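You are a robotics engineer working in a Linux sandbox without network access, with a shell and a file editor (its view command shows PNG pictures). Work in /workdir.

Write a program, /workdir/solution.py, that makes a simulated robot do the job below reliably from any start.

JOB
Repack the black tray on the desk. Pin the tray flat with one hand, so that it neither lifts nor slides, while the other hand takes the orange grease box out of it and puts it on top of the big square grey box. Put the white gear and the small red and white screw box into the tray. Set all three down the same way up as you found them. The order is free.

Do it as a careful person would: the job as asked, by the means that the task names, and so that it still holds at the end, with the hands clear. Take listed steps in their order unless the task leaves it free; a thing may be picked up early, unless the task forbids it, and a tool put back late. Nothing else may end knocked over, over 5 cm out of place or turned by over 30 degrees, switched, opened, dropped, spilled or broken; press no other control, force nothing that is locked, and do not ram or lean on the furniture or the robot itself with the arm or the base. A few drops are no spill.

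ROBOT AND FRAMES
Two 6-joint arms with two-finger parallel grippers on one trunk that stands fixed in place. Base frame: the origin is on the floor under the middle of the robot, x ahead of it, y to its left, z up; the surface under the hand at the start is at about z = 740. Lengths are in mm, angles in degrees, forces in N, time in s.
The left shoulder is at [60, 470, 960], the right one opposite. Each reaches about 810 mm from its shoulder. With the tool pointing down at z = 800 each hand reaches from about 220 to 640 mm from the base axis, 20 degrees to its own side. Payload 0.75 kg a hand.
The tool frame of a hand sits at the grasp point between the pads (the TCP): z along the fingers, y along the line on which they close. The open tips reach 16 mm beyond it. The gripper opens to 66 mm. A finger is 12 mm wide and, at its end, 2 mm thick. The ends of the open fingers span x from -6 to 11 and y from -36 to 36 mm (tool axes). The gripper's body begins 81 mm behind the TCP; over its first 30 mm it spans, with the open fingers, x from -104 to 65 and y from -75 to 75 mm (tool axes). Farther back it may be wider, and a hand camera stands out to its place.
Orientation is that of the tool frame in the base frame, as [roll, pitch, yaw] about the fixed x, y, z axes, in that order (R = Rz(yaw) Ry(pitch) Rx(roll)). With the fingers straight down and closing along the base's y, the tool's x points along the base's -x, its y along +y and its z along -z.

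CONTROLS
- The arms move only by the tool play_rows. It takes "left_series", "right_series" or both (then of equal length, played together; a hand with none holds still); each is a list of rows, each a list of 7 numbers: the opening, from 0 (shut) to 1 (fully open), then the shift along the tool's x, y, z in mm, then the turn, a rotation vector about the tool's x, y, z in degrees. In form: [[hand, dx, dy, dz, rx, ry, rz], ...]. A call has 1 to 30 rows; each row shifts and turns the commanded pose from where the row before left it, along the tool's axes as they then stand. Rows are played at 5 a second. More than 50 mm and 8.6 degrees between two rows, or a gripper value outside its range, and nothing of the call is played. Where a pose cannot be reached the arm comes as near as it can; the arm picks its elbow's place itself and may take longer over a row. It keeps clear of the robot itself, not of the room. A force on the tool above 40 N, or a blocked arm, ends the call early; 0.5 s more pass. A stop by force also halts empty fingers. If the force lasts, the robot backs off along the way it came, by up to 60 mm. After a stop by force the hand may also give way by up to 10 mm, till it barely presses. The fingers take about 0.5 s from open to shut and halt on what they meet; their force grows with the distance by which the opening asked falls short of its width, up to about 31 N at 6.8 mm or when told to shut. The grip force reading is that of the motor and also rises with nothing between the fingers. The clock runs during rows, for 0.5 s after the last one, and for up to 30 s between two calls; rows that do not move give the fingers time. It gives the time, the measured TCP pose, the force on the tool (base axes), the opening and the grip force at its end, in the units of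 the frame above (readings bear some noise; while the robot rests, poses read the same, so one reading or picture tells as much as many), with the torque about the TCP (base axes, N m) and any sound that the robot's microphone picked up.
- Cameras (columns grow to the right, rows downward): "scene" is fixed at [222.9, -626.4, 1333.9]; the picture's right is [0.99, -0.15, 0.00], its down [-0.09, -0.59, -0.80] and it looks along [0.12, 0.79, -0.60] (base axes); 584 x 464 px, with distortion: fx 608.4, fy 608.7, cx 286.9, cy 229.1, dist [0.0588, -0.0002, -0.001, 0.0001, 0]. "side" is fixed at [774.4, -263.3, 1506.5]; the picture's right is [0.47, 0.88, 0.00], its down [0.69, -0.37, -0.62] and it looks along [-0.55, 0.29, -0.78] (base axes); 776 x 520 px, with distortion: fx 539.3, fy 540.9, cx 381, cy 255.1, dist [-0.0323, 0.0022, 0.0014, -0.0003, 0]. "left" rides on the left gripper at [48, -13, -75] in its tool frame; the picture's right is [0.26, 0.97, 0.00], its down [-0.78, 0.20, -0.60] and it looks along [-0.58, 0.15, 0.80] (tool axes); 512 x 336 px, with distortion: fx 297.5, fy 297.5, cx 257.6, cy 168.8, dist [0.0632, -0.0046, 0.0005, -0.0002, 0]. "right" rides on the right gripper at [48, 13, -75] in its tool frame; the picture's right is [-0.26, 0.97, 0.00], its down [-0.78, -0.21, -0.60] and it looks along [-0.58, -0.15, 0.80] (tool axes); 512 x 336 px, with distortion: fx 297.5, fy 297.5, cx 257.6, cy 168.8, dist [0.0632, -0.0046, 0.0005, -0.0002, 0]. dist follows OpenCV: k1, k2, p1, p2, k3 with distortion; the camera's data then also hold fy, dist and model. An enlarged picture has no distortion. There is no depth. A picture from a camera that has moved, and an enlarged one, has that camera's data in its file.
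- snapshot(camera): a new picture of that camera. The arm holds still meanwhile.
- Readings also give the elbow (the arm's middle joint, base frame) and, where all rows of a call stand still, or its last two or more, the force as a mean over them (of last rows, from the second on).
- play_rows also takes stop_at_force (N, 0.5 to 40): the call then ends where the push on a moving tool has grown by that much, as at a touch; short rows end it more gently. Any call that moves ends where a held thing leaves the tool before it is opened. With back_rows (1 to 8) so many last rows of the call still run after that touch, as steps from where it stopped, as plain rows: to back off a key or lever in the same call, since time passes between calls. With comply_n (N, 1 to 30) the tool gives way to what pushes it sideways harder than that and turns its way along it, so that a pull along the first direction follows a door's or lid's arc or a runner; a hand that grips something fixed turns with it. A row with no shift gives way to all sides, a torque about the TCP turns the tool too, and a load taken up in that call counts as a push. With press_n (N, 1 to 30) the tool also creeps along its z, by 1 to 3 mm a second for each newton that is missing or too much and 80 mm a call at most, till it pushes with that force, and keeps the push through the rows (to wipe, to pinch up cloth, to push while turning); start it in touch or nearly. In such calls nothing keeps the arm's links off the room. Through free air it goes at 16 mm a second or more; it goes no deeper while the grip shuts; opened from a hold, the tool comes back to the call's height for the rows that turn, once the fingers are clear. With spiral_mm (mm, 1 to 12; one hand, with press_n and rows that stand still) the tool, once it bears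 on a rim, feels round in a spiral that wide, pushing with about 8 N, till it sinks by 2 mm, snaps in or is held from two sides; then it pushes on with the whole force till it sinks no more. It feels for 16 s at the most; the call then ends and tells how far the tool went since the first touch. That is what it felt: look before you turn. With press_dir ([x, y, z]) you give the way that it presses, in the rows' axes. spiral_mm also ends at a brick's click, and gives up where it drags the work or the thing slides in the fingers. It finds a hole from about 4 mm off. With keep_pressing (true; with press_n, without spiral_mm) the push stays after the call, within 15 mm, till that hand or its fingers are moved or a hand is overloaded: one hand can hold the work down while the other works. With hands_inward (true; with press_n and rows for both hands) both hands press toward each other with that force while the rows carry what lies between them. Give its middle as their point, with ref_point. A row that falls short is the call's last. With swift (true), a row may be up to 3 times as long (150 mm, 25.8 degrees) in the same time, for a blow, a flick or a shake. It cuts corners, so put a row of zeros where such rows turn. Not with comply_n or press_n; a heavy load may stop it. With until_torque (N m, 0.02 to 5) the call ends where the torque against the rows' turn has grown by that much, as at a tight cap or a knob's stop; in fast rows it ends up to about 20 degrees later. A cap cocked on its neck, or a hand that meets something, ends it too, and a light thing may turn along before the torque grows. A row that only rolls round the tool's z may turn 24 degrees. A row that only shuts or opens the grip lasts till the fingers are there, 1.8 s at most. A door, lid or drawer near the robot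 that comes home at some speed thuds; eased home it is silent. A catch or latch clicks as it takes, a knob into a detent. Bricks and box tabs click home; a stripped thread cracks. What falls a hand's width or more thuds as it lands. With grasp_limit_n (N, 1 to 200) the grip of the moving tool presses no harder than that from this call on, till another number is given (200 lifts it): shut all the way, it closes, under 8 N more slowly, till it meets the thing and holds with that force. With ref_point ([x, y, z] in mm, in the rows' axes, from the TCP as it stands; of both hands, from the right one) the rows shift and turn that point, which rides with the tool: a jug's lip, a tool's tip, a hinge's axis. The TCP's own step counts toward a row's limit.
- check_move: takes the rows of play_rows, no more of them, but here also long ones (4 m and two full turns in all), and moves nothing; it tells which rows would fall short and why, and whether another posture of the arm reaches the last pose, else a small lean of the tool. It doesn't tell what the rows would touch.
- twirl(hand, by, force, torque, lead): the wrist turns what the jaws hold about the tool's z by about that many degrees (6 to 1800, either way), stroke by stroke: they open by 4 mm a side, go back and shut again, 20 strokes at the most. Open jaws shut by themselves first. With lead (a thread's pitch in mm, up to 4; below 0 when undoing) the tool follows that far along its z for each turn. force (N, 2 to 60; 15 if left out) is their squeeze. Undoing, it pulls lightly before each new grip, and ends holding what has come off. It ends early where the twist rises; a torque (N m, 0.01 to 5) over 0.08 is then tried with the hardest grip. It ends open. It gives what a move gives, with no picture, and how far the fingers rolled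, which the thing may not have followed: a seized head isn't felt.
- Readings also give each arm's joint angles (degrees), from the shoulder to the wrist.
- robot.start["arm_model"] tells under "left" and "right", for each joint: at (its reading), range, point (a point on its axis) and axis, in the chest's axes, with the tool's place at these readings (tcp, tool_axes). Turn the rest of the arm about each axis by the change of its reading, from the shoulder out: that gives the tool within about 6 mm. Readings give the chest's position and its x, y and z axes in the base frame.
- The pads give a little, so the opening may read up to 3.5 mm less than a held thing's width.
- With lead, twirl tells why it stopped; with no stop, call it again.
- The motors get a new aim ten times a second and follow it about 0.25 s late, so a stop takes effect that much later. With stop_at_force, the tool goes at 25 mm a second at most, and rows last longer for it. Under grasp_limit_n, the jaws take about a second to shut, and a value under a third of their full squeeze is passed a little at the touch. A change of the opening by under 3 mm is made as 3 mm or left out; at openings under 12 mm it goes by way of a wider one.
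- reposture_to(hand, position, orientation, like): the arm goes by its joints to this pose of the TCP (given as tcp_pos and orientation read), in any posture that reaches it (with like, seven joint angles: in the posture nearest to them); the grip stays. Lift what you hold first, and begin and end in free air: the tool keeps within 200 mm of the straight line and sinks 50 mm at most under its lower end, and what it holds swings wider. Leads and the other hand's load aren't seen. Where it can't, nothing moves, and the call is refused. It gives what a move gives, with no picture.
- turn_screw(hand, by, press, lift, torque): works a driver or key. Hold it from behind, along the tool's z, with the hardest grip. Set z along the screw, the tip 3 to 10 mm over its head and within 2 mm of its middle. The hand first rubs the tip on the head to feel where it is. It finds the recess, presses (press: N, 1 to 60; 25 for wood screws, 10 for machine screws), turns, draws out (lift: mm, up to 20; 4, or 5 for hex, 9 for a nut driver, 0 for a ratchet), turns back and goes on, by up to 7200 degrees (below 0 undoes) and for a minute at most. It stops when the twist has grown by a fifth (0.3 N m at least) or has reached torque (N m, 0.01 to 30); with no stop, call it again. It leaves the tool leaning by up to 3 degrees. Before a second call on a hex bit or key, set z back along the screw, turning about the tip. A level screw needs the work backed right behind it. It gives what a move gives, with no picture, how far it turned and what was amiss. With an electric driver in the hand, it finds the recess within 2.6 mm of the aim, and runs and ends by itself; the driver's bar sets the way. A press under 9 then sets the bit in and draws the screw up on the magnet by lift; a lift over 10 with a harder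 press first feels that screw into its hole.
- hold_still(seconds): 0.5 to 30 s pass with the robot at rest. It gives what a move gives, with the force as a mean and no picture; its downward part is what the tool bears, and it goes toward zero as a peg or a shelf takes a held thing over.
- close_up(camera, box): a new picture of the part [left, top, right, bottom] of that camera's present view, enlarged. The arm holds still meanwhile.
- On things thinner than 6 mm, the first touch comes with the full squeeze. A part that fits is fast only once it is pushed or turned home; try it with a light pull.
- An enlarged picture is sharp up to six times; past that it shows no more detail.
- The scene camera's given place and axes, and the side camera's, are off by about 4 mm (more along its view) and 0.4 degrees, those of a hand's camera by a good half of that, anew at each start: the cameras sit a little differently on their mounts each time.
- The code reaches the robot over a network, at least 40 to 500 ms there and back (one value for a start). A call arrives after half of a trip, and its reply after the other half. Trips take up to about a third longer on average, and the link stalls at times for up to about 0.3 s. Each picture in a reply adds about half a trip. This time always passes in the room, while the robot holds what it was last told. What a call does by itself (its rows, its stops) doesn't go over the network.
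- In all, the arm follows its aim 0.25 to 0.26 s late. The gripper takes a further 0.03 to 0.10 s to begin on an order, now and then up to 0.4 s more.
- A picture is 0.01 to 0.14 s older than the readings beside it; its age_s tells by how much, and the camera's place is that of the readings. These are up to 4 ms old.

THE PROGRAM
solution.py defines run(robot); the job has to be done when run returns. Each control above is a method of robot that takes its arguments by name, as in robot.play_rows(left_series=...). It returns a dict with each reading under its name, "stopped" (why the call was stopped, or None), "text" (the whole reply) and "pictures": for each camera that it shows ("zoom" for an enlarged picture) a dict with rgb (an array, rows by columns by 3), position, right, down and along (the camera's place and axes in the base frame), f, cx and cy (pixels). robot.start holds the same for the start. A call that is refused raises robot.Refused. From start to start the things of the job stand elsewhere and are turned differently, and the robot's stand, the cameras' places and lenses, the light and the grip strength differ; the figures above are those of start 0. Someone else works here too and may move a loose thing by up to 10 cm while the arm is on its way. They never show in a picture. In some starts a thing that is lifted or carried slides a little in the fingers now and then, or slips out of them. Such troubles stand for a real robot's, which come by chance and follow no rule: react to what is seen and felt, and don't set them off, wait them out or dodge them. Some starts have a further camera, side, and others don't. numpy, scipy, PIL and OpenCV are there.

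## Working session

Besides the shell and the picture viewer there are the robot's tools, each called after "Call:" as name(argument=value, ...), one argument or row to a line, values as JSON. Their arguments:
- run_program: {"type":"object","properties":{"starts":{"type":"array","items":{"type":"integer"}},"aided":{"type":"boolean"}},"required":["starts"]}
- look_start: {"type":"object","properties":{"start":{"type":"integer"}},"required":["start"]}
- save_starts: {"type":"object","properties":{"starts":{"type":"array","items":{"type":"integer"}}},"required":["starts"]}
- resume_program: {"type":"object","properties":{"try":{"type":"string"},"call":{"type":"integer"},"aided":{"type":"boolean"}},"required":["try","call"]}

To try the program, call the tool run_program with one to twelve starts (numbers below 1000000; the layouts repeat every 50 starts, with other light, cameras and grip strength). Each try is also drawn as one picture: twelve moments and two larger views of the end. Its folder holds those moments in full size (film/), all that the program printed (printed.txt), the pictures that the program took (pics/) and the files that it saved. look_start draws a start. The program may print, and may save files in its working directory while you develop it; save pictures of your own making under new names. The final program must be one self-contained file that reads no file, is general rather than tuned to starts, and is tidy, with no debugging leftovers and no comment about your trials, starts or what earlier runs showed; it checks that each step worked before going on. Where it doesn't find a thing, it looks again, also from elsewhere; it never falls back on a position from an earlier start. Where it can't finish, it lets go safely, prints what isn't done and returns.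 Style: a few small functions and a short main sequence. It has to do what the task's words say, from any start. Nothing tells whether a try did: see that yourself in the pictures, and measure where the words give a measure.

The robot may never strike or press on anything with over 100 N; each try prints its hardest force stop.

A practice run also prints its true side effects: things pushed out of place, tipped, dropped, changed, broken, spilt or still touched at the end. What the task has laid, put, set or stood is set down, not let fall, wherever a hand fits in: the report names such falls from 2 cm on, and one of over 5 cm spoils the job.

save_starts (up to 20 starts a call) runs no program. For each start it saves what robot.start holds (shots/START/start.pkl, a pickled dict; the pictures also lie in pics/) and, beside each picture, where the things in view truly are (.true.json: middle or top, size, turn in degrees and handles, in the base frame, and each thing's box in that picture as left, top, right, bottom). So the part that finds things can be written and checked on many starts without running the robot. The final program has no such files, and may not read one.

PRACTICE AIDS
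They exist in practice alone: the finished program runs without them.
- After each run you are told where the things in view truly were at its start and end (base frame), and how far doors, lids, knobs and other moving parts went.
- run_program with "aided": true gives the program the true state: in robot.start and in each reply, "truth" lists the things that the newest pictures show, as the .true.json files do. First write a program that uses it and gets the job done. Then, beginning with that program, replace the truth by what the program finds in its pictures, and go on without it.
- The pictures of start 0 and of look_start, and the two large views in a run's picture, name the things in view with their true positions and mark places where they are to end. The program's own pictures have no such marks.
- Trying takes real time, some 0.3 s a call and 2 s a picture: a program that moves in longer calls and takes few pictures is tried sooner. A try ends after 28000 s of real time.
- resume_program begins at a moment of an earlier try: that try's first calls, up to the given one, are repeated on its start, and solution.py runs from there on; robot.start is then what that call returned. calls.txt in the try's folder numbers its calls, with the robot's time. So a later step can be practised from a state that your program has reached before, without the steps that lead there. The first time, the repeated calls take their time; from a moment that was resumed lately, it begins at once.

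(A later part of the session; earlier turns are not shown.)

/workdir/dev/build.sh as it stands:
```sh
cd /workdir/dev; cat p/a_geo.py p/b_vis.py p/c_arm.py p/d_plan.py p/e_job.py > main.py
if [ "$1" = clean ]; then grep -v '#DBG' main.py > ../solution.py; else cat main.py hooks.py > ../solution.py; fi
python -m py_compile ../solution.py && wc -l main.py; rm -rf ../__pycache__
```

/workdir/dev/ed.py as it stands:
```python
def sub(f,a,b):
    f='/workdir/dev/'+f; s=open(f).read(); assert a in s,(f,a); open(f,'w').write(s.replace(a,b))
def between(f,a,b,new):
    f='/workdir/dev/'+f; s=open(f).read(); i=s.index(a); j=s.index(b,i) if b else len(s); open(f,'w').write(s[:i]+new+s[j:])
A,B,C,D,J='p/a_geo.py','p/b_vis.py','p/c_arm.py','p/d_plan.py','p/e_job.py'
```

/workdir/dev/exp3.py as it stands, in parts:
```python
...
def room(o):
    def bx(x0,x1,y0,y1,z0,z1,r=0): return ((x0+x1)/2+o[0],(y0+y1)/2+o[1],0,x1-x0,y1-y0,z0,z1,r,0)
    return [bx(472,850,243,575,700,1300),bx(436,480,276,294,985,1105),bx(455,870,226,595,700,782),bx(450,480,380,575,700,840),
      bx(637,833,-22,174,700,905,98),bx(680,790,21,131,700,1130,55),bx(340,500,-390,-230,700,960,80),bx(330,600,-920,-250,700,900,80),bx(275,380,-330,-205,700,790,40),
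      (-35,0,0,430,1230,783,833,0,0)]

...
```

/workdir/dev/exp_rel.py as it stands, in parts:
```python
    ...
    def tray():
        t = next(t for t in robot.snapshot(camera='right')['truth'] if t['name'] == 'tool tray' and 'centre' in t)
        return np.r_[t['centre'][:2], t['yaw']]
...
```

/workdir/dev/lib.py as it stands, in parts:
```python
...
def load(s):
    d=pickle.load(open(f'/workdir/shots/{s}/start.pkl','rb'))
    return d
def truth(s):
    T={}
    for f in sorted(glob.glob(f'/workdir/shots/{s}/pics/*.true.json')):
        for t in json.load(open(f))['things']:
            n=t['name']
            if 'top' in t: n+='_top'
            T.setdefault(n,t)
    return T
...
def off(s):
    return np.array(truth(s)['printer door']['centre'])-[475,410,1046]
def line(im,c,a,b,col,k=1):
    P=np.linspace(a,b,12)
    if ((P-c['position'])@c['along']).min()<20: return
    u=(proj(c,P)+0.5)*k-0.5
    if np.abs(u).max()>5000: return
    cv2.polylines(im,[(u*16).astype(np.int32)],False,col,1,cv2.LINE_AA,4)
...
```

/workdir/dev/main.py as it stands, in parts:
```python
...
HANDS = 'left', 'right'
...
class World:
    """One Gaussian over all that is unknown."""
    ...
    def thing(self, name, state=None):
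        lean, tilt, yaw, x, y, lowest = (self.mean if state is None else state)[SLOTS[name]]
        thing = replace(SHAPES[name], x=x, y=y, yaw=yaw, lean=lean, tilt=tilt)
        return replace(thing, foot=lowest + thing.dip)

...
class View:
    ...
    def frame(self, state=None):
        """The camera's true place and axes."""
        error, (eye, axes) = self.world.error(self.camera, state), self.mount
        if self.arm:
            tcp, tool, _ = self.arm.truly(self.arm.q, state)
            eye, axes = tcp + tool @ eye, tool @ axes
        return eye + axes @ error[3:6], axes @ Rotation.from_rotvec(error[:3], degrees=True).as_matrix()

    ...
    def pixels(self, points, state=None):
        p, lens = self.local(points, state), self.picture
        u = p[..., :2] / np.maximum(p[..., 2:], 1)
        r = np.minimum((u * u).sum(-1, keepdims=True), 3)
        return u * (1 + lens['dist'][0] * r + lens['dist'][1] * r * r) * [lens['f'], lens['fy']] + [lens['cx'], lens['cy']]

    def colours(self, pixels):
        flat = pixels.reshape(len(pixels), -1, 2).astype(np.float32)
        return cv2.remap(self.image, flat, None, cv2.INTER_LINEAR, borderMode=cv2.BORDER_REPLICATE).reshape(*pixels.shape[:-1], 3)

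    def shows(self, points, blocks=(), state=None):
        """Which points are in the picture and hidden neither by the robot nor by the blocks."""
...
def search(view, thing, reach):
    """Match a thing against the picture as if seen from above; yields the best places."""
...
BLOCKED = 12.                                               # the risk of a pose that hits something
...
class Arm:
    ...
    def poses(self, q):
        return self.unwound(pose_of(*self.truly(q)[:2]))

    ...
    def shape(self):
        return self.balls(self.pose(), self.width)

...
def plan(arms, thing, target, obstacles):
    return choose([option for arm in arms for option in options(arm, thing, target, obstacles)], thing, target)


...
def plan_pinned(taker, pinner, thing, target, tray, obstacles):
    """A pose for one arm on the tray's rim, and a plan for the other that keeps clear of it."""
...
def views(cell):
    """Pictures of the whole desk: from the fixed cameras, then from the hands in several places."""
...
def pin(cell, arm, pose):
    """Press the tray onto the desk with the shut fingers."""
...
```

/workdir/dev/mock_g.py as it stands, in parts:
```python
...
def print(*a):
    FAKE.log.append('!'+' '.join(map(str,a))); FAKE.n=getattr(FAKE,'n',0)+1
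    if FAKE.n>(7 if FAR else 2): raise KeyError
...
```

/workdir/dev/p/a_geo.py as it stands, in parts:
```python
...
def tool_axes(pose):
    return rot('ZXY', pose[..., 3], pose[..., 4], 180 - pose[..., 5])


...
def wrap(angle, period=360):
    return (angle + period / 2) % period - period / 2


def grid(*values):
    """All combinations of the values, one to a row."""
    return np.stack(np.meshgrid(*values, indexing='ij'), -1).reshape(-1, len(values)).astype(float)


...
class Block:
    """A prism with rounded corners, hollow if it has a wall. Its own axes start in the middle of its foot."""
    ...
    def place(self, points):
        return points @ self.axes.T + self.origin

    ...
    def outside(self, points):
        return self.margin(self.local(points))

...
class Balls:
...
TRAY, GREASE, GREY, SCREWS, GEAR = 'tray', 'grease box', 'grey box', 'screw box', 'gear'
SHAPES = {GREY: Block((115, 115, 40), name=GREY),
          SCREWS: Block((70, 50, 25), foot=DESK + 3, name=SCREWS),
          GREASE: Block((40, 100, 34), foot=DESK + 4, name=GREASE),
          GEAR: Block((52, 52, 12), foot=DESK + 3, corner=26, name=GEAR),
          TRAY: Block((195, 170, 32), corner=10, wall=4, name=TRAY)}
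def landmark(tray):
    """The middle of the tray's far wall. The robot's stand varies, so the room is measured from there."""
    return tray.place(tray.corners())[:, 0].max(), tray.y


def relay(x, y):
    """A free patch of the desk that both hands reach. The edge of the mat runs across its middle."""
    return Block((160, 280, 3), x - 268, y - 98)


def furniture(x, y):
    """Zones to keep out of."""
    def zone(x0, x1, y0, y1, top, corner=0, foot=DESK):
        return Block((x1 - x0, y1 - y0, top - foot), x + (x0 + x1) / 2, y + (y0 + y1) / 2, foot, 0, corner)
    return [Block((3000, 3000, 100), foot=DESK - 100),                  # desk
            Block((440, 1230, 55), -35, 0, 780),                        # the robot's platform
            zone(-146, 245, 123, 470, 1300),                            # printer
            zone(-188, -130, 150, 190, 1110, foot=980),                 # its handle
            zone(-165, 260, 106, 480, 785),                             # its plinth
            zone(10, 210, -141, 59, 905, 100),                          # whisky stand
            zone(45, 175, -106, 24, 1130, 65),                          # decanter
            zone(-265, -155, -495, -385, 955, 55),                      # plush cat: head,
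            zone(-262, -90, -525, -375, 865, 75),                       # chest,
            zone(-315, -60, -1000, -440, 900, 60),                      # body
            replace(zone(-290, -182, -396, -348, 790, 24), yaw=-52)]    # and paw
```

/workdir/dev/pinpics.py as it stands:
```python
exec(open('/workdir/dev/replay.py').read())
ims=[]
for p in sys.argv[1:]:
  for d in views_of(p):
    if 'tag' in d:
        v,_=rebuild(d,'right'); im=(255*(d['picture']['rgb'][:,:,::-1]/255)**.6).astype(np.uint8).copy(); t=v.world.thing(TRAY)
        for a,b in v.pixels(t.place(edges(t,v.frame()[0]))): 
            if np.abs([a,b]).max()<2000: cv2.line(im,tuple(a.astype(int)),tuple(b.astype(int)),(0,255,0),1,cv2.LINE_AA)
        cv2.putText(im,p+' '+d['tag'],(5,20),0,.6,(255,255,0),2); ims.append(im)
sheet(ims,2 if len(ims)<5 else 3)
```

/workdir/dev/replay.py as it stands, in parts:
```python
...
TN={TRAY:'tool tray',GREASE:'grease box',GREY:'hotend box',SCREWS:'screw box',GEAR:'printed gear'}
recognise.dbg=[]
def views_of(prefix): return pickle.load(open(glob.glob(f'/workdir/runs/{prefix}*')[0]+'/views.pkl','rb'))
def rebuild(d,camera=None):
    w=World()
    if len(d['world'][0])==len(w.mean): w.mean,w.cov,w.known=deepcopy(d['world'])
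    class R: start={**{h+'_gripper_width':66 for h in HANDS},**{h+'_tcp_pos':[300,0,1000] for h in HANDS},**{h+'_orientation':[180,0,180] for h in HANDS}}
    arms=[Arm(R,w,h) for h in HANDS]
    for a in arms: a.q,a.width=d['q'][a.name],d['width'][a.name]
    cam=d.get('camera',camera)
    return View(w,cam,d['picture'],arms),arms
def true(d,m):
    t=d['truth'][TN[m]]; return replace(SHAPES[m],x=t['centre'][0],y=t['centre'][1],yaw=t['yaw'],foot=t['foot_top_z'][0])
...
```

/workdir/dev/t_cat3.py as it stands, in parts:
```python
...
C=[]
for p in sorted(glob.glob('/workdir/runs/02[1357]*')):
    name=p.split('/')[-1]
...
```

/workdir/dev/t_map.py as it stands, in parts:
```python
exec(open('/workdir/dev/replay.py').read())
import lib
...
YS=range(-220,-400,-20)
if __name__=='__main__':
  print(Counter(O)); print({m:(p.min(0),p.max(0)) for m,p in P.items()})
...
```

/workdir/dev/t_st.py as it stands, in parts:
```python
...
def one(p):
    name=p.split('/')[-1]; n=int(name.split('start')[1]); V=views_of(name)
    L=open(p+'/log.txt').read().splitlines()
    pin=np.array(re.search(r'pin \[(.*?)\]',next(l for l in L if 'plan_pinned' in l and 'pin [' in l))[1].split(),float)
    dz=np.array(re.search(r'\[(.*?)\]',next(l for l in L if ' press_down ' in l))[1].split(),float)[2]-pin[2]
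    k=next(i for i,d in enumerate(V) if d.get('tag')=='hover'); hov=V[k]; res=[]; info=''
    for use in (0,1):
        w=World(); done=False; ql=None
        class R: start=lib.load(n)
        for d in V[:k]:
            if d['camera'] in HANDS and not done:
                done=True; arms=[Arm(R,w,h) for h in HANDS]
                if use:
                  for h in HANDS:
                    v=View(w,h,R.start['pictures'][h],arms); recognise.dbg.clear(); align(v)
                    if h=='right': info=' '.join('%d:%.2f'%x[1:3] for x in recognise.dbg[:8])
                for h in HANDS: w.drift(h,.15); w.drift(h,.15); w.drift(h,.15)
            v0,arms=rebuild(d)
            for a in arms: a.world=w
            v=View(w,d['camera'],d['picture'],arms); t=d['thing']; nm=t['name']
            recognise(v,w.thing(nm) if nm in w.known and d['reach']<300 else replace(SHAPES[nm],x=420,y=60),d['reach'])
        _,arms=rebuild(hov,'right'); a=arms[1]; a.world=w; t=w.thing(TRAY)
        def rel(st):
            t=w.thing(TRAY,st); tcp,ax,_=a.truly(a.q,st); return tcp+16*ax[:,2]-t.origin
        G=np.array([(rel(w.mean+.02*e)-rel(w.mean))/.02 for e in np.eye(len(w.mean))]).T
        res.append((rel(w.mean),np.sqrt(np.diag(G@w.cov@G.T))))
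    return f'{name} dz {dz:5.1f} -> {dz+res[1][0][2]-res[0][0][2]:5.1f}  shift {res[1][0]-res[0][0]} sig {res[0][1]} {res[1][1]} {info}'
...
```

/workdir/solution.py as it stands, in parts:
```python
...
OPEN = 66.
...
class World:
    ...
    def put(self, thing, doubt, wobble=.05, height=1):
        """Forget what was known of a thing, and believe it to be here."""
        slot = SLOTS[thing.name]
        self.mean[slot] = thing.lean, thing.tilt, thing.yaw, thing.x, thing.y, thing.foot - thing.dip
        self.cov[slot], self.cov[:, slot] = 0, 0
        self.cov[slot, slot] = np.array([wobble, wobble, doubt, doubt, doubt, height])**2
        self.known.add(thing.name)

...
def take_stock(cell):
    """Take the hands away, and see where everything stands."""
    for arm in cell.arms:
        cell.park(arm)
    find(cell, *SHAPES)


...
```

```bash
cd /workdir/dev; export OMP_NUM_THREADS=1 OPENBLAS_NUM_THREADS=1; python - <<'EOF'
import lib,numpy as np
from collections import defaultdict
D=defaultdict(list)
for s in range(50):
    o=lib.off(s)+[625,117,0]
    for n,t in lib.truth(s).items():
        if 'centre' in t and 'foot_top_z' in t: D[n].append((*(np.array(t['centre'])-o),t.get('yaw',0),*t['size'],*t['foot_top_z']))
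np.set_printoptions(suppress=True,precision=0,linewidth=200)
for n,v in D.items():
    v=np.array(v)
    if v[0,7]<800: print(n,len(v),np.median(v,0),'spread',np.ptp(v[:,:4],axis=0))
EOF
cat > t_top.py <<'EOF'
exec(open('/workdir/dev/replay.py').read())
import lib
xs=np.arange(-380,140,1.); ys=np.arange(-480,340,1.); acc=[]
for p in sorted(glob.glob('/workdir/runs/02[37]*')):
    name=p.split('/')[-1]; n=int(name.split('start')[1]); o=lib.off(n%50); anchor=(625+o[0],117+o[1]); last=None
    for d in views_of(name):
        if d.get('camera') in('right','left','side') and TRAY in d['world'][2]:
            v,_=rebuild(d); e=v.frame()[0]
            if e[2]<940 or (last is not None and np.linalg.norm(e-last)<5) or len(acc)>140: continue
            last=e; P=grid(xs[::-2],ys[::-2],745).reshape(len(xs)//2,len(ys)//2,3)+[*anchor,0]; im=v.colours(v.pixels(P)); ok=v.shows(P)&((e-P)[...,2]/np.linalg.norm(e-P,axis=-1)>.55); im[~ok]=np.nan; acc.append(im)
im=np.nan_to_num(np.nanmedian(acc,0)); im=cv2.resize((255*(im[...,::-1].clip(0,255)/255)**.7).astype(np.uint8),None,fx=3,fy=3)
px=lambda x,y:(int((ys[-1]-y)*1.5),int((xs[-1]-x)*1.5))
for x in range(-350,140,50): cv2.putText(im,str(x),px(x,338),0,.4,(0,255,255),1); cv2.line(im,px(x,340),px(x,-480),(110,110,110),1)
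for y in range(-450,340,50): cv2.putText(im,str(y),px(128,y),0,.4,(0,255,255),1); cv2.line(im,px(140,y),px(-380,y),(110,110,110),1)
G=grid(np.linspace(xs[-1],xs[0],im.shape[0]),np.linspace(ys[-1],ys[0],im.shape[1]),0).reshape(*im.shape[:2],3)
for b in furniture(0,0)[2:]: im[np.abs(b.outside(G))<.5]=(0,255,0)
cv2.imwrite('v.png',im)
EOF
python t_top.py 2>/dev/null
```

```text
tool tray 50 [-85.   0. 756. -90. 195. 170.  32. 740. 772.] spread [ 31.  24.   0. 272.]
grease box 50 [-95. -62. 761. -90.  40. 100.  34. 744. 778.] spread [119. 131.   0. 272.]
hotend box 50 [-280.   69.  760.   -4.  115.  115.   40.  740.  780.] spread [ 57. 207.   0. 354.]
printed gear 50 [-227. -254.  753.  -24.   50.   50.   20.  743.  763.] spread [195.  86.   0. 355.]
screw box 50 [-294. -163.  755.   20.   70.   50.   25.  743.  768.] spread [120. 130.   0. 324.]
bodkin 50 [-125. -131.  747.    5.  121.    8.    9.  743.  752.] spread [0. 0. 0. 0.]
ruler 47 [ -45. -172.  745.  -86.   28.  270.    4.  743.  747.] spread [0. 0. 0. 0.]
whisky glass 21 [ 74. -71. 799. -90.  74.  70.  85. 756. 842.] spread [0. 0. 0. 0.]
plush cat 5 [-188. -678.  853.  -90.  713.  321.  213.  747.  960.] spread [0. 0. 0. 0.]
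whisky stand 11 [110. -41. 822. -90. 196. 191. 160. 740. 903.] spread [0. 0. 0. 0.]
desk vise 3 [  42. -482.  845.   10.  100.  150.  197.  747.  944.] spread [0. 0. 0. 0.]
```

View /workdir/dev/v.png

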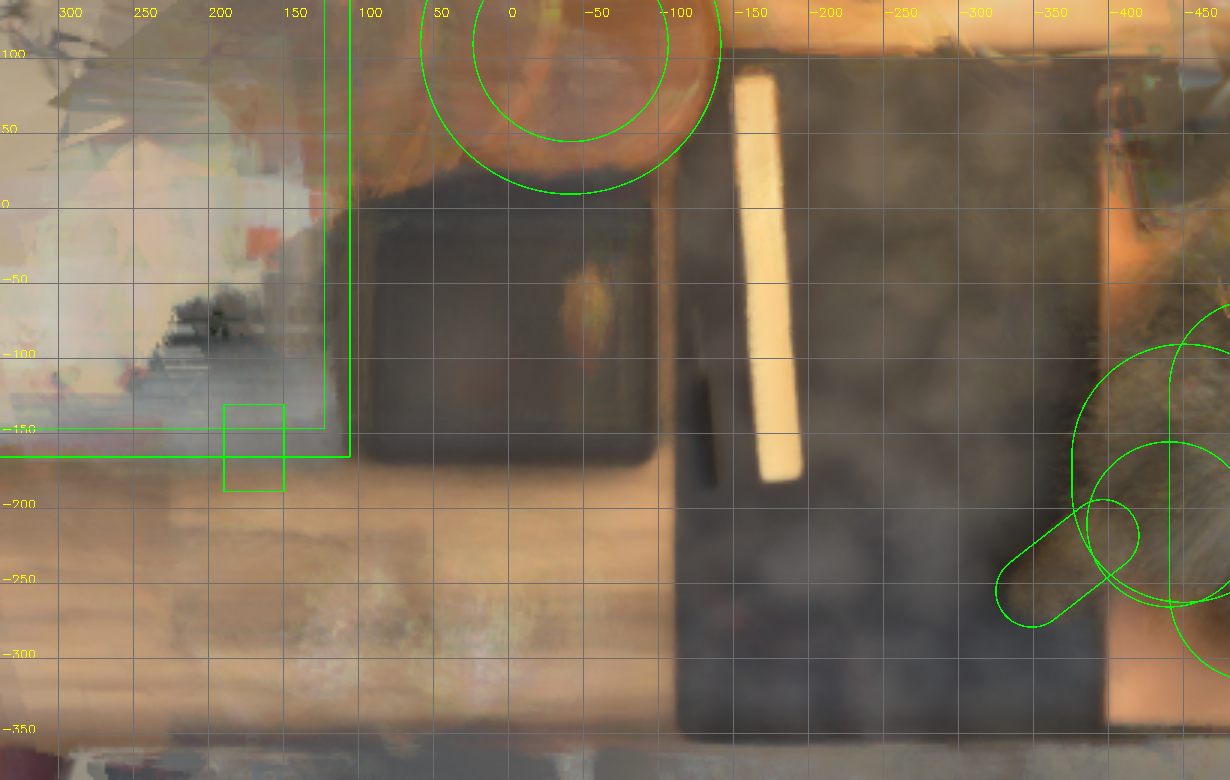

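```bash
cd /workdir/dev; export OMP_NUM_THREADS=1 OPENBLAS_NUM_THREADS=1; cat > t_mv.py <<'EOF'
exec(open('/workdir/dev/replay.py').read())
import lib,os
n_runs=0
for p in sorted(glob.glob('/workdir/runs/0[12]*')):
    if not os.path.exists(p+'/views.pkl'): continue
    name=p.split('/')[-1]; V=pickle.load(open(p+'/views.pkl','rb')); V=[d for d in V if d.get('truth')]
    if not V: continue
    n_runs+=1; n=int(name.split('start')[1]); o=lib.off(n%50); room=furniture(625+o[0],117+o[1]); done=set()
    for m in (GREASE,SCREWS,GEAR):
        t0=lib.truth(n%50)[TN[m]]
        for d in V:
            t=d['truth'].get(TN[m])
            if not t: continue
            if t['foot_top_z'][0]>748 or (m!=GREASE and d['truth'].get(TN[TRAY]) and true(d,TRAY).outside(np.array(t['centre']))<0): break
            r=np.subtract(t['centre'],t0['centre'])[:2]
            if np.linalg.norm(r)>25:
                b=true(d,m); c=b.place(grid(np.linspace(-.5,.5,15),np.linspace(-.5,.5,15),0)*b.size); c=c[b.outside(c)<.1]
                g={k[:5]:(true(d,k).outside(c).min() if not(k==TRAY and m==GREASE) else -true(d,k).outside(c).max()-4) for k in SHAPES if k!=m and TN[k] in d['truth']}; g['room']=min(z.outside(c).min() for z in room[2:])
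                print(name,m,r,'%.0f'%np.linalg.norm(r),'turn %.0f'%wrap(t['yaw']-t0['yaw']),{k:round(float(v)) for k,v in g.items() if v<45}); break
print(n_runs)
EOF
python t_mv.py
```

```text
018_start105 screw box [ 5. 25.] 25 turn 15 {}
018_start118 grease box [33. 38.] 50 turn -7 {'tray': 6, 'room': 23}
018_start127 screw box [ 51. -24.] 56 turn -1 {'gear': 38}
018_start132 grease box [31. 61.] 68 turn -2 {'tray': 9, 'room': 26}
018_start147 screw box [-40. -28.] 49 turn -1 {'gear': 23}
019_start105 grease box [31. 27.] 41 turn 0 {'tray': 10, 'room': 24}
019_start139 grease box [-18. -59.] 62 turn -4 {'tray': 26}
021_start150 grease box [38. 88.] 96 turn 3 {'tray': 2, 'room': 26}
021_start159 grease box [16. 61.] 63 turn -8 {'tray': 23, 'room': 43}
021_start168 grease box [-3. 92.] 92 turn -6 {'tray': 16}
021_start197 grease box [-84.  28.] 89 turn -3 {'tray': 11, 'room': 38}
023_start210 screw box [ -9. -66.] 67 turn 0 {'gear': 41}
023_start214 grease box [ 4. 62.] 62 turn 4 {'tray': 24}
023_start216 grease box [31. 51.] 60 turn -2 {'tray': 9, 'room': 25}
023_start224 screw box [-25. -82.] 86 turn -6 {'gear': 38}
023_start226 screw box [ 74. -33.] 81 turn 1 {}
023_start243 grease box [12. 89.] 90 turn -2 {'tray': 28}
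025_start335 grease box [23. 84.] 87 turn 1 {'tray': 18, 'room': 39}
027_start248 grease box [16. 83.] 85 turn -2 {'tray': 24}
027_start248 screw box [26.  9.] 28 turn 17 {}
027_start322 gear [-14. -82.] 83 turn -2 {'room': 8}
67
```

```bash
cd /workdir/dev; export OMP_NUM_THREADS=1 OPENBLAS_NUM_THREADS=1; python - <<'EOF'
from ed import *
sub(A,"""            zone(-265, -155, -495""","""            zone(-187, -63, -140, -122, 752),                           # bodkin
            zone(-265, -155, -495""")
EOF
sh build.sh; cat > t_feas.py <<'EOF'
exec(open('/workdir/dev/replay.py').read())
import lib
from multiprocessing import Pool
TR=[lib.truth(s) for s in range(50)]; OF=[lib.off(s) for s in range(50)]
def one(a):
    m,seed=a; g=np.random.default_rng(seed); s=seed%50; o=OF[s]; w=World()
    T={k:replace(SHAPES[k],x=TR[s][n]['centre'][0],y=TR[s][n]['centre'][1],yaw=TR[s][n]['yaw']) for k,n in TN.items()}
    real=furniture(625+o[0],117+o[1]); ruler=Block((28,270,7),580+o[0],-55+o[1],740,-86); anchor=landmark(T[TRAY]); room=furniture(*anchor)
    if m!=GREASE: T[GREASE]=replace(T[GREASE],x=T[GREY].x,y=T[GREY].y,foot=780,yaw=T[GREY].yaw+45)
    if m==GEAR: T[SCREWS]=replace(T[SCREWS],x=T[TRAY].x-7,y=T[TRAY].y+28,yaw=30,foot=744)
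    for _ in range(9999):
        an,r=g.uniform(0,6.3),g.uniform(40,100); t=T[m]; t=replace(t,x=t.x+r*np.cos(an),y=t.y+r*np.sin(an),yaw=t.yaw+g.uniform(-8,8))
        c=t.place(grid(np.linspace(-.5,.5,15),np.linspace(-.5,.5,15),0)*t.size); c=c[t.outside(c)<.1]
        gaps={u.name or 'room':u.outside(c).min() for u in sorted([u for u in T.values() if u.name not in(m,GREASE)]+real[2:]+[ruler],key=lambda u:-u.outside(c).min()) if u.foot<760}
        if m==GREASE: gaps={'wall':-T[TRAY].outside(c).max()-4}
        if min(gaps.values())>2 and c[:,0].min()>267+o[0]: break
    T[m]=t
    class R: start={**{h+'_gripper_width':66 for h in HANDS},**{h+'_tcp_pos':[300,0,1000] for h in HANDS},**{h+'_orientation':[180,0,180] for h in HANDS}}
    arms=[Arm(R,w,h) for h in HANDS]; obs=room+[u for u in T.values() if u.name!=m]
    if m==GREASE: r=plan_pinned(*arms,t,T[GREY],T[TRAY],obs).risk
    else:
        r=plan([arms[1]],t,relay(*anchor),obs).risk
        if r>6: r=min(r,plan(arms,t,T[TRAY],obs).risk)
    return r,f'{m} seed {seed} risk {r:.1f} at {t.x-625-o[0]:.0f} {t.y-117-o[1]:.0f} {t.yaw:.0f} '+str({k:round(v) for k,v in gaps.items() if v<25})
if __name__=='__main__':
  for m,n in zip((SCREWS,GEAR,GREASE),map(int,sys.argv[1:])):
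    R=Pool(2).map(one,[(m,k) for k in range(n)]); r=np.array([x[0] for x in R])
    if n: print(m,'blocked',np.mean(r>=BLOCKED),'over 8',np.mean(r>8)); [print('  ',x[1]) for x in R if x[0]>(9 if m!=GREASE else 11.9)]
EOF
time python t_feas.py 300 200 100
```

```text
1174 main.py
screw box blocked 0.0 over 8 0.0033333333333333335
gear blocked 0.0 over 8 0.0
grease box blocked 0.0 over 8 0.0
real	3m55.502s
user	7m27.496s
sys	0m5.169s
```

```bash
cd /workdir/dev; for n in 236 322 329 244 226 242; do echo == $n; grep -E "see#.* right (grea|tray|grey)|plan_pinned|press_down|TRAY (hover|pinned|unpinned)" ../runs/027_start$n/log.txt | head -10 | sed -E 's/\([0-9. ]+\) ?//g' | cut -c1-170; done; python pinpics.py 027_start236
```

```text
== 236
  9    26 see#9 right grease box 130 OK at [526 60 744 270] j [0.1 -0.5 -0.3 1.7 -0.5 -0.6 -3.3 -0.3 2.4] err [-4.4 5.5 -0.2 0.4]
  9    26 see#10 right tray 45 OK at [539 123 740 88] j [-0.1 -0.4 -0.2 2.2 -1.4 -0.2 -4.2 -1.6 1.4] err [-1.4 5.5 -0.5 -1.6]
 11    29 see#11 right grease box 45 OK at [528 60 744 270] j [-0.2 -0.3 -0.0 2.3 -1.9 -0.8 -4.4 -1.1 1.0] err [-2.2 5.1 0.1 0.1]
 11    29 see#12 right tray 45 OK at [538 122 739 89] j [-0.3 -0.3 0.0 2.4 -2.0 -0.7 -4.7 -0.9 1.4] err [-1.5 5.1 -0.5 -1.2]
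 11    29 plan_pinned 4.7 pin [457 28 781 18 49 41] grasp [524 60 779 0 0 21] land [316 106 815 17 0 21]
 16    40 TRAY hover [540.0, 117.0, 756.0] -90.0 [740.0, 772.0] None [457.4 27.6 798.1 18.1 48.6 41.2] [-8 -11 7] pic 16
 19    48 press_down [452.6 24.9 775.0 20.1 49.1 43.4] F [-1 1 12]
 20    48 TRAY pinned [546.0, 118.0, 756.0] -88.0 [740.0, 772.0] 8 [452.6 24.9 775.0 20.1 49.1 43.4] [-1 1 12] pic 20
 45    84 TRAY unpinned [547.0, 119.0, 756.0] -88.0 [740.0, 772.0] None [468.8 41.8 820.8 21.0 48.8 44.2] [-1 -3 -8] pic 45
== 322
  9    23 see#8 right grease box 130 OK at [479 52 744 270] j [1.1 -0.3 -0.3 -2.4 -0.3 -0.4 -1.2 1.8 2.1] err [-1.5 -3.0 -0.3 0.0]
  9    23 see#9 right tray 45 OK at [490 111 740 90] j [0.8 -0.3 -0.2 -1.9 -0.9 -0.2 -2.0 -0.2 1.6] err [0.3 -6.0 -0.2 -0.4]
 11    26 see#10 right grease box 45 OK at [480 50 744 270] j [0.8 0.0 0.1 -2.0 -2.5 -0.4 -1.9 0.6 1.6] err [0.2 -5.4 -0.1 -0.2]
 11    26 see#11 right tray 45 OK at [491 110 740 90] j [0.8 0.0 0.2 -2.1 -2.7 -0.4 -2.0 0.5 2.1] err [0.7 -6.8 -0.1 -0.3]
 11    26 plan_pinned 4.1 pin [407 25 780 46 -26 56] grasp [478 50 779 -0 0 14] land [293 268 815 51 0 14]
 16    39 TRAY hover [490.0, 117.0, 756.0] -90.0 [740.0, 772.0] None [407.0 26.2 794.9 45.9 -25.6 56.4] [-7 -12 8] pic 16
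 18    44 press_down [409.3 26.7 788.9 44.3 -25.5 59.4] F [-0 1 14]
 19    44 TRAY pinned [491.0, 117.0, 756.0] -90.0 [740.0, 772.0] 8 [409.3 26.7 788.9 44.3 -25.5 59.4] [-0 1 14] pic 19
 48    94 TRAY unpinned [491.0, 118.0, 756.0] -90.0 [740.0, 772.0] None [422.1 47.7 835.6 44.8 -25.8 59.5] [-0 -2 -7] pic 48
== 329
  8    20 see#8 right grease box 130 OK at [481 104 744 270] j [0.8 -0.2 -0.3 -0.6 -1.2 -2.4 -1.2 2.4 1.0] err [1.0 -0.7 0.1 -0.4]
  8    20 see#9 right tray 45 OK at [492 170 740 90] j [0.4 -0.3 -0.3 0.5 -1.5 -3.5 -1.4 1.0 0.9] err [2.3 2.7 0.1 -0.2]
 10    23 see#10 right grease box 45 OK at [481 105 744 270] j [0.6 -0.1 -0.2 0.2 -1.9 -3.2 -1.4 1.2 0.6] err [1.1 0.3 0.1 -0.4]
 10    23 see#11 right tray 45 OK at [493 170 740 90] j [0.7 -0.1 -0.1 0.1 -2.0 -3.2 -1.4 0.6 0.9] err [2.5 3.3 -0.1 -0.3]
 10    23 plan_pinned 4.3 pin [409 85 780 14 26 56] grasp [478 106 779 -0 0 14] land [287 323 814 92 0 14]
 15    35 TRAY hover [490.0, 167.0, 756.0] -90.0 [740.0, 772.0] None [408.5 85.9 794.9 13.5 25.7 56.2] [-8 -18 8] pic 15
 17    40 press_down [409.0 87.3 791.4 14.3 27.3 58.6] F [2 2 14]
 18    40 TRAY pinned [491.0, 169.0, 756.0] -90.0 [740.0, 772.0] 8 [409.0 87.3 791.4 14.3 27.3 58.6] [2 2 14] pic 18
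 44    79 TRAY unpinned [490.0, 168.0, 756.0] -90.0 [740.0, 772.0] None [419.7 106.2 836.0 14.5 27.4 58.7] [2 0 -8] pic 44
== 244
  9    24 see#12 right grease box 130 OK at [469 62 744 273] j [-0.6 -0.3 -0.2 2.7 -0.4 -1.8 -1.0 -0.8 1.4] err [-1.8 -0.0 -0.1 0.0]
  9    24 see#13 right tray 45 OK at [479 127 739 94] j [-1.0 -0.2 -0.1 4.2 -1.3 -3.4 -1.3 -2.0 0.1] err [0.9 1.6 -0.6 0.5]
 11    27 see#14 right grease box 45 OK at [470 63 744 273] j [-1.0 -0.2 -0.1 4.2 -1.2 -3.4 -1.4 -1.9 0.3] err [-1.0 1.4 0.1 0.3]
 11    27 see#15 right tray 45 OK at [479 127 739 94] j [-1.0 -0.2 -0.0 4.1 -1.3 -3.4 -1.5 -1.9 1.2] err [1.0 1.5 -0.6 0.5]
 11    27 plan_pinned 4.1 pin [400 34 784 3 23 46] grasp [477 64 779 3 -0 14] land [302 179 815 -18 0 14]
 16    40 TRAY hover [478.0, 125.0, 756.0] -87.0 [740.0, 772.0] None [399.2 33.1 799.3 2.9 22.6 45.8] [0 1 4] pic 16
 18    44 press_down [398.4 30.2 788.6 3.6 23.6 47.1] F [1 2 13]
 19    44 TRAY pinned [476.0, 125.0, 756.0] -88.0 [740.0, 772.0] 8 [398.4 30.2 788.6 3.6 23.6 47.1] [1 2 13] pic 19
 45    81 TRAY unpinned [476.0, 125.0, 756.0] -88.0 [740.0, 772.0] None [410.3 49.3 832.7 3.9 23.4 47.3] [0 -0 -8] pic 45
== 226
  8    20 see#8 right grease box 130 NO 
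 11    24 see#10 right grease box 130 OK at [478 53 744 271] j [-0.3 -0.2 -0.2 1.2 -0.8 1.3 -0.6 -0.2 1.3] err [-2.0 -1.6 -0.0 0.6]
 11    24 see#11 right tray 45 OK at [491 119 740 91] j [-0.4 -0.2 -0.1 1.3 -1.5 1.7 -1.2 -0.6 0.4] err [0.9 2.0 -0.2 0.5]
 13    27 see#12 right grease box 45 OK at [479 54 744 270] j [-0.2 -0.2 -0.1 1.2 -1.6 2.0 -1.0 -0.5 0.6] err [-0.7 -1.2 0.3 0.1]
 13    27 see#13 right tray 45 OK at [491 119 740 90] j [-0.2 -0.2 0.1 1.1 -2.0 2.1 -1.2 -0.5 2.1] err [1.1 1.6 -0.2 0.4]
 13    27 plan_pinned 4.4 pin [406 30 782 4 26 56] grasp [477 54 779 0 0 14] land [284 276 815 71 0 14]
 18    41 TRAY hover [490.0, 117.0, 756.0] -90.0 [740.0, 772.0] None [405.7 29.8 798.1 4.3 25.8 56.2] [-5 -15 7] pic 18
 20    46 press_down [407.5 28.5 788.7 5.0 27.9 58.5] F [6 6 14]
 21    46 TRAY pinned [489.0, 117.0, 756.0] -90.0 [740.0, 772.0] 8 [407.5 28.5 788.7 5.0 27.9 58.5] [6 6 14] pic 21
 47    89 TRAY unpinned [488.0, 116.0, 756.0] -90.0 [740.0, 772.0] None [418.0 48.7 831.9 5.4 27.5 58.4] [0 -2 -7] pic 47
== 242
 15    30 see#19 right grease box 45 OK at [476 61 744 270] j [-0.6 0.0 -0.0 2.4 0.1 -1.5 0.3 0.6 -0.1] err [-3.6 5.7 -0.2 0.1]
 21    44 see#23 right grease box 130 OK at [477 60 744 270] j [-0.2 0.2 0.0 2.0 0.3 -0.6 0.6 1.3 -0.4] err [-2.6 4.9 -0.2 0.2]
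 21    44 see#24 right tray 45 OK at [488 124 740 91] j [-0.2 0.1 0.1 1.9 0.3 -0.8 0.2 1.4 -0.1] err [-2.1 6.8 0.3 0.7]
 23    47 see#25 right grease box 45 OK at [478 60 744 270] j [-0.3 0.0 -0.1 2.0 0.9 -0.7 0.1 1.6 -0.7] err [-2.5 5.4 -0.4 0.3]
 23    47 see#26 right tray 45 OK at [488 124 740 91] j [-0.3 0.1 -0.1 2.1 0.8 -0.7 0.2 1.5 -0.4] err [-2.3 6.7 0.3 0.7]
 23    47 plan_pinned 5.2 pin [414 26 785 203 -42 -31] grasp [475 62 778 0 -5 14] land [305 95 815 0 0 14]
 29    64 TRAY hover [490.0, 117.0, 756.0] -90.0 [740.0, 772.0] None [413.8 27.0 800.5 202.8 -41.6 -30.7] [-6 -9 8] pic 29
 32    71 press_down [411.9 24.6 778.5 205.1 -43.3 -34.2] F [2 5 11]
 33    71 TRAY pinned [491.0, 118.0, 756.0] -90.0 [740.0, 772.0] 8 [411.9 24.6 778.5 205.1 -43.3 -34.2] [2 5 11] pic 33
 59   108 TRAY unpinned [490.0, 116.0, 756.0] -90.0 [740.0, 772.0] None [428.1 41.6 823.1 204.6 -43.4 -33.8] [-2 -1 -7] pic 59
```

View /workdir/dev/v.png

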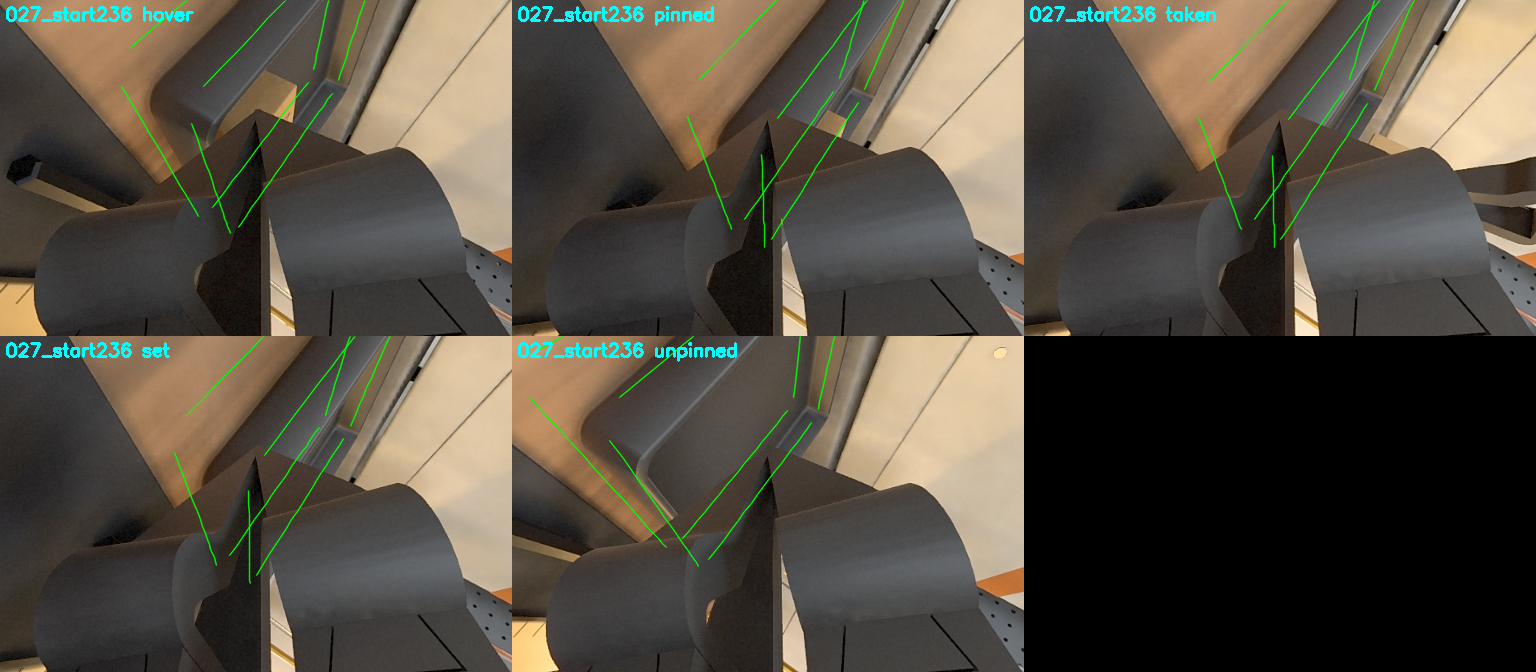

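```bash
cd /workdir/dev; export OMP_NUM_THREADS=1 OPENBLAS_NUM_THREADS=1; cat > t_pin2.py <<'EOF'
exec(open('/workdir/dev/replay.py').read())
import re
for p in sorted(glob.glob('/workdir/runs/02[1357]*')):
    name=p.split('/')[-1]; V=views_of(name); L=open(p+'/log.txt').read().splitlines(); pins_=[np.array(re.search(r'pin \[(.*?)\]',l)[1].split(),float) for l in L if 'plan_pinned' in l and 'pin [' in l]
    tags=[d for d in V if 'tag' in d]; k=max(i for i,d in enumerate(tags) if d['tag']=='hover'); T={d['tag']:d for d in tags[k:]}
    if 'taken' not in T: continue
    v,arms=rebuild(T['pinned'],'right'); a=arms[1]; P={t:a.poses(d['q']['right']) for t,d in T.items()}; pin=pins_[-1]; tray=v.world.thing(TRAY); g=v.world.thing(GREASE)
    tip=lambda p:p[:3]+16*tool_axes(p)[:,2]
    # the same with the arm model as known at the end of the try
    print(name,pin[3:].astype(int),'plan inset %.0f box %.0f'%(-tray.outside(tip(pin)),g.outside(tip(pin))),'| pinned inset %.0f box %.0f dz %.0f'%(-tray.outside(tip(P['pinned'])),g.outside(tip(P['pinned'])),P['pinned'][2]-pin[2]),'| then',(P['taken']-P['pinned'])[:3],'tray',np.subtract(T['pinned']['truth'][TN[TRAY]]['centre'],T['hover']['truth'][TN[TRAY]]['centre'])[:2])
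EOF
python t_pin2.py
```

```text
021_start150 [70  0 50] plan inset 26 box 79 | pinned inset 25 box 80 dz -3 | then [ 0.  -0.5 -0.1] tray [0. 0.]
021_start155 [ 4 26 56] plan inset 19 box 14 | pinned inset 20 box 11 dz -0 | then [-0.1 -0.  -0.1] tray [0. 0.]
021_start159 [50 23 46] plan inset 26 box 55 | pinned inset 27 box 54 dz -1 | then [ 0.1 -0.1  0. ] tray [0. 0.]
021_start163 [-21  50   0] plan inset 26 box 113 | pinned inset 26 box 113 dz -3 | then [ 0.3 -0.3  0. ] tray [0. 0.]
021_start168 [50 23 46] plan inset 26 box 78 | pinned inset 28 box 76 dz 5 | then [ 0.6 -0.1  0.1] tray [0. 0.]
021_start175 [-40  50   0] plan inset 12 box 34 | pinned inset 8 box 34 dz -2 | then [ 0.3 -2.1 -0.5] tray [1. 0.]
021_start177 [-101   42  -31] plan inset 26 box 82 | pinned inset 26 box 82 dz -5 | then [-0.  -0.1  0. ] tray [0. 1.]
021_start182 [-40  50   0] plan inset 12 box 34 | pinned inset 12 box 32 dz -4 | then [-0.3 -0.4 -0.4] tray [0. 0.]
021_start184 [-82  42 -31] plan inset 12 box 31 | pinned inset 10 box 31 dz -2 | then [-0.7 -0.4 -0.5] tray [0. 0.]
021_start197 [55 26 56] plan inset 26 box 25 | pinned inset 25 box 26 dz 9 | then [0.9 0.3 0.2] tray [0. 1.]
023_start206 [202 -42 -31] plan inset 13 box 10 | pinned inset 11 box 9 dz -3 | then [-1.   0.4 -0. ] tray [0. 1.]
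023_start208 [40  0 60] plan inset 12 box 12 | pinned inset 13 box 10 dz 2 | then [-0.4 -0.2 -0.1] tray [2. 2.]
023_start210 [ 46 -26  56] plan inset 14 box 9 | pinned inset 13 box 10 dz -0 | then [ 0.1 -0.5 -0.1] tray [0. 0.]
023_start214 [22 42 31] plan inset 26 box 47 | pinned inset 28 box 46 dz 2 | then [ 0.1 -0.1 -0. ] tray [0. 0.]
023_start216 [23 42 31] plan inset 26 box 49 | pinned inset 31 box 43 dz 4 | then [-0.2 -0.  -0. ] tray [1. 1.]
023_start221 [-7 42 31] plan inset 12 box 11 | pinned inset 10 box 13 dz 2 | then [-1.1  0.1  0. ] tray [0. 1.]
023_start224 [15 26 56] plan inset 12 box 10 | pinned inset 12 box 8 dz 4 | then [-0.1 -0.6  0.1] tray [0. 0.]
023_start226 [ 4 26 56] plan inset 11 box 12 | pinned inset 14 box 7 dz 10 | then [ 0.5  0.1 -0.2] tray [0. 0.]
023_start230 [38  0 60] plan inset 12 box 11 | pinned inset 14 box 7 dz -1 | then [ 0.3 -0.5 -0. ] tray [1. 0.]
023_start243 [-102   42  -31] plan inset 26 box 79 | pinned inset 25 box 81 dz -3 | then [ 0.9 -0.9 -0.2] tray [0. 0.]
023_start245 [159 -49 -41] plan inset 19 box 24 | pinned inset 18 box 25 dz 1 | then [-0.6  0.3  0. ] tray [0. 0.]
023_start246 [ 56 -26  56] plan inset 12 box 11 | pinned inset 13 box 8 dz -2 | then [ 0.6 -0.   0.1] tray [1. 1.]
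025_start322 [ 46 -26  56] plan inset 14 box 11 | pinned inset 10 box 16 dz -6 | then [-0.   0.1  0. ] tray [0. 0.]
025_start329 [24 26 56] plan inset 12 box 13 | pinned inset 14 box 10 dz 5 | then [ 0.1  0.  -0. ] tray [0. 0.]
025_start335 [70  0 50] plan inset 26 box 75 | pinned inset 28 box 72 dz 6 | then [-0.8  0.1 -0.2] tray [0. 1.]
027_start226 [ 4 26 56] plan inset 12 box 11 | pinned inset 13 box 9 dz 7 | then [-0.7 -0.6 -0.2] tray [-1.  0.]
027_start236 [18 49 41] plan inset 12 box 14 | pinned inset 8 box 18 dz -6 | then [-0.3 -0.1  0.3] tray [6. 1.]
027_start238 [54 26 56] plan inset 12 box 9 | pinned inset 12 box 8 dz 7 | then [ 1.3 -1.2  0.1] tray [0. 0.]
027_start240 [ 56 -26  56] plan inset 12 box 12 | pinned inset 12 box 13 dz 7 | then [ 0.2 -0.  -0.1] tray [1. 0.]
027_start241 [19 49 41] plan inset 12 box 12 | pinned inset 11 box 11 dz 0 | then [-0.1  0.1 -0.1] tray [0. 1.]
027_start242 [203 -42 -31] plan inset 12 box 10 | pinned inset 11 box 12 dz -6 | then [ 0.1 -0.1 -0.1] tray [1. 1.]
027_start244 [ 3 23 46] plan inset 12 box 10 | pinned inset 10 box 13 dz 5 | then [ 0.1  0.1 -0.1] tray [-2.  0.]
027_start248 [22 42 31] plan inset 26 box 73 | pinned inset 24 box 75 dz 2 | then [-0.  -0.1  0. ] tray [0. 0.]
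027_start249 [40  0 60] plan inset 12 box 11 | pinned inset 11 box 12 dz -0 | then [-0.1  0.2 -0. ] tray [0. 1.]
027_start322 [ 46 -26  56] plan inset 14 box 11 | pinned inset 16 box 9 dz 9 | then [ 0.1 -0.1 -0. ] tray [1. 0.]
027_start329 [14 26 56] plan inset 14 box 10 | pinned inset 14 box 10 dz 11 | then [-0.4  0.1 -0. ] tray [1. 2.]
027_start335 [ 57 -26  56] plan inset 12 box 11 | pinned inset 13 box 10 dz 3 | then [-0.1  0.5 -0. ] tray [1. 1.]
```

```bash
cd /workdir/dev; export OMP_NUM_THREADS=1 OPENBLAS_NUM_THREADS=1; sed -n 76,90p ../runs/027_start322/calls.txt | cut -c1-150; sh build.sh; cat >> ../solution.py <<'EOF'

def get_ready(cell):
    w = cell.world
    for n, x, y, foot, yaw in [(TRAY, 491, 117, 740, 90), (GREY, 295, 274, 740, -173), (GREASE, 295, 270, 780, -38), (SCREWS, 482, 137, 744, 30), (GEAR, 277, -146, 743, 0)]:
        w.put(replace(SHAPES[n], x=x, y=y, foot=foot, yaw=yaw), 5)
    a = landmark(w.thing(TRAY)); cell.room, cell.relay = furniture(*a), relay(*a); cell.fixed = ['scene']
    for arm in cell.arms: arm.opening = OPEN
    take_stock(cell)
EOF
(time python mock.py > mock.out) 2>&1 | grep real; cut -c1-6 mock.out | awk '{print $2}' | sort | uniq -c; grep -E '!|room|arm:' mock.out | cut -c1-260
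```

```text
76 155.1 s play_rows
77 155.3 s snapshot
78 157.8 s play_rows
79 158.0 s snapshot
80 160.2 s play_rows
81 162.6 s play_rows
82 165.6 s play_rows
83 165.8 s snapshot
84 172.0 s snapshot
85 178.3 s play_rows
86 178.6 s snapshot
87 183.7 s play_rows
88 183.9 s snapshot
89 190.1 s snapshot
90 195.7 s play_rows
1174 main.py
real	3m3.591s
     50 ok
 0 ok  | l 8.0 [0 -15 28]>16 pin[-79 -26 159 -49 -41] | l 1.6 [-38 0 28]>15 | r 1.7 [-56 0 14]>15@335 19 | l 2.4 [-15 -0 28]>-60 | 191s 90c 24p cpu16 e50 67 room2:4(l#29@516 107 828 10 -8 28)
 5 ok  | l 9.3 [-0 -10 35]>22 pin[-79 -5 159 -49 -41] | r 1.1 [36 0 7]>120@339 18 | l 1.4 [-60 0 21]>-0 | r 1.7 [101 0 7]>75@337 18 | l 3.1 [-15 0 28]>-45 | 230s 110c 29p cpu23 e48 59 room2:3(l#29@506 105 863 -5 -3 35)
13 ok  | l 4.9 [-181 -15 -14]>-174 pin[-41 -82 -21 50 0] | l 1.8 [-105 0 14]>29 | l 2.4 [-69 -0 28]>-61 | 159s 73c 19p cpu6 e53 38 room2:4(l#24@548 183 779 -181 -15 -14) room4:5(l#4@548 182 779 -181 -15 -14)
41 ok  | l 5.8 [0 0 35]>22 pin[-86 -26 159 -49 -41] NO left grease box 0.33 !the grease box is not under the left hand | l 5.8 [0 0 28]>-68 pin[-86 -26 159 -49 -41] | l 1.4 [-96 0 21]>30 | r 1.7 [54 -0 7]>60@337 -33 | l 1.7 [-60 0 21]>-60 | 239s 111c 29p cpu12
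```

Call:
resume_program(
  try="027_start322",
  call=83,
  aided=true,
)

```text
start 322: the program ran to its end; ended at 296 s after 58 calls; force stops 0; side effects: none; picture: runs/028_start322/film.png
truly, at the start (base frame, mm): tool tray middle [490.0, 117.0, 756.0], turned -90.0 degrees; grease box middle [480.0, 55.0, 761.0], turned -90.0 degrees; hotend box middle [294.0, 274.0, 760.0], turned -173.0 degrees; printed gear middle [277.0, -146.0, 753.0], turned -98.0 degrees; tool tray top [490.0, 117.0, 744.0], turned -90.0 degrees; screw box middle [273.0, -58.0, 755.0], turned -56.0 degrees; bodkin middle [450.0, -14.0, 747.0], turned 5.0 degrees; ruler middle [530.0, -55.0, 745.0], turned -86.0 degrees; printer door middle [425.0, 410.0, 1046.0], turned to 0.0 degrees (shut 0.0, open 115.0); printer stop button middle [424.0, 405.0, 821.0], slid to -0.0 (shut 0.0, open 3.0); desk vise crank middle [610.0, -324.0, 933.0], turned to 0.0 degrees (shut 0.0, open 360.0); printer start button middle [424.0, 445.0, 821.0], slid to -0.0 (shut 0.0, open 3.0); whisky glass middle [649.0, 46.0, 799.0], turned -90.0 degrees; desk vise cam lever middle [626.0, -357.0, 904.0], turned to -0.0 degrees (shut 0.0, open 70.0); decanter middle [685.0, 76.0, 999.0], turned -75.0 degrees; whisky stand middle [685.0, 76.0, 822.0], turned -90.0 degrees
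truly, at the end (base frame, mm): tool tray middle [490.0, 118.0, 756.0], turned -90.0 degrees; grease box middle [295.0, 270.0, 797.0], turned -38.0 degrees; hotend box middle [295.0, 274.0, 760.0], turned -173.0 degrees; printed gear middle [513.0, 64.0, 754.0], turned -93.0 degrees; tool tray top [490.0, 118.0, 744.0], turned -90.0 degrees; screw box middle [482.0, 138.0, 756.0], turned 30.0 degrees; printer door middle [425.0, 410.0, 1046.0], turned to 0.0 degrees (shut 0.0, open 115.0); printer stop button middle [424.0, 405.0, 821.0], slid to -0.0 (shut 0.0, open 3.0); printer start button middle [424.0, 445.0, 821.0], slid to -0.0 (shut 0.0, open 3.0); build plate middle [594.0, 425.0, 916.0], turned -90.0 degrees; printer heated bed middle [627.0, 425.0, 908.0], slid to -0.0 (shut 0.0, open 252.0); plush cat middle [387.0, -561.0, 853.0], turned -90.0 degrees
truly, parts that move: printer door turns from 0 (shut) to 115 (open) degrees: 0 at the start, 0 to 0 on the way, 0 at the end; printer stop button slides from 0 (shut) to 3 (open) mm: -0 at the start, -0 to -0 on the way, -0 at the end; desk vise crank turns from 0 (shut) to 360 (open) degrees: 0 at the start, 0 to 0 on the way, 0 at the end; printer start button slides from 0 (shut) to 3 (open) mm: -0 at the start, -0 to -0 on the way, -0 at the end; desk vise cam lever turns from 0 (shut) to 70 (open) degrees: -0 at the start, -0 to -0 on the way, -0 at the end; printer heated bed slides from 0 (shut) to 252 (open) mm: -0 at the start, -0 to -0 on the way, -0 at the end; salt lamp button slides from 0 (shut) to 3 (open) mm: -0 at the start, -0 to -0 on the way, -0 at the end
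```

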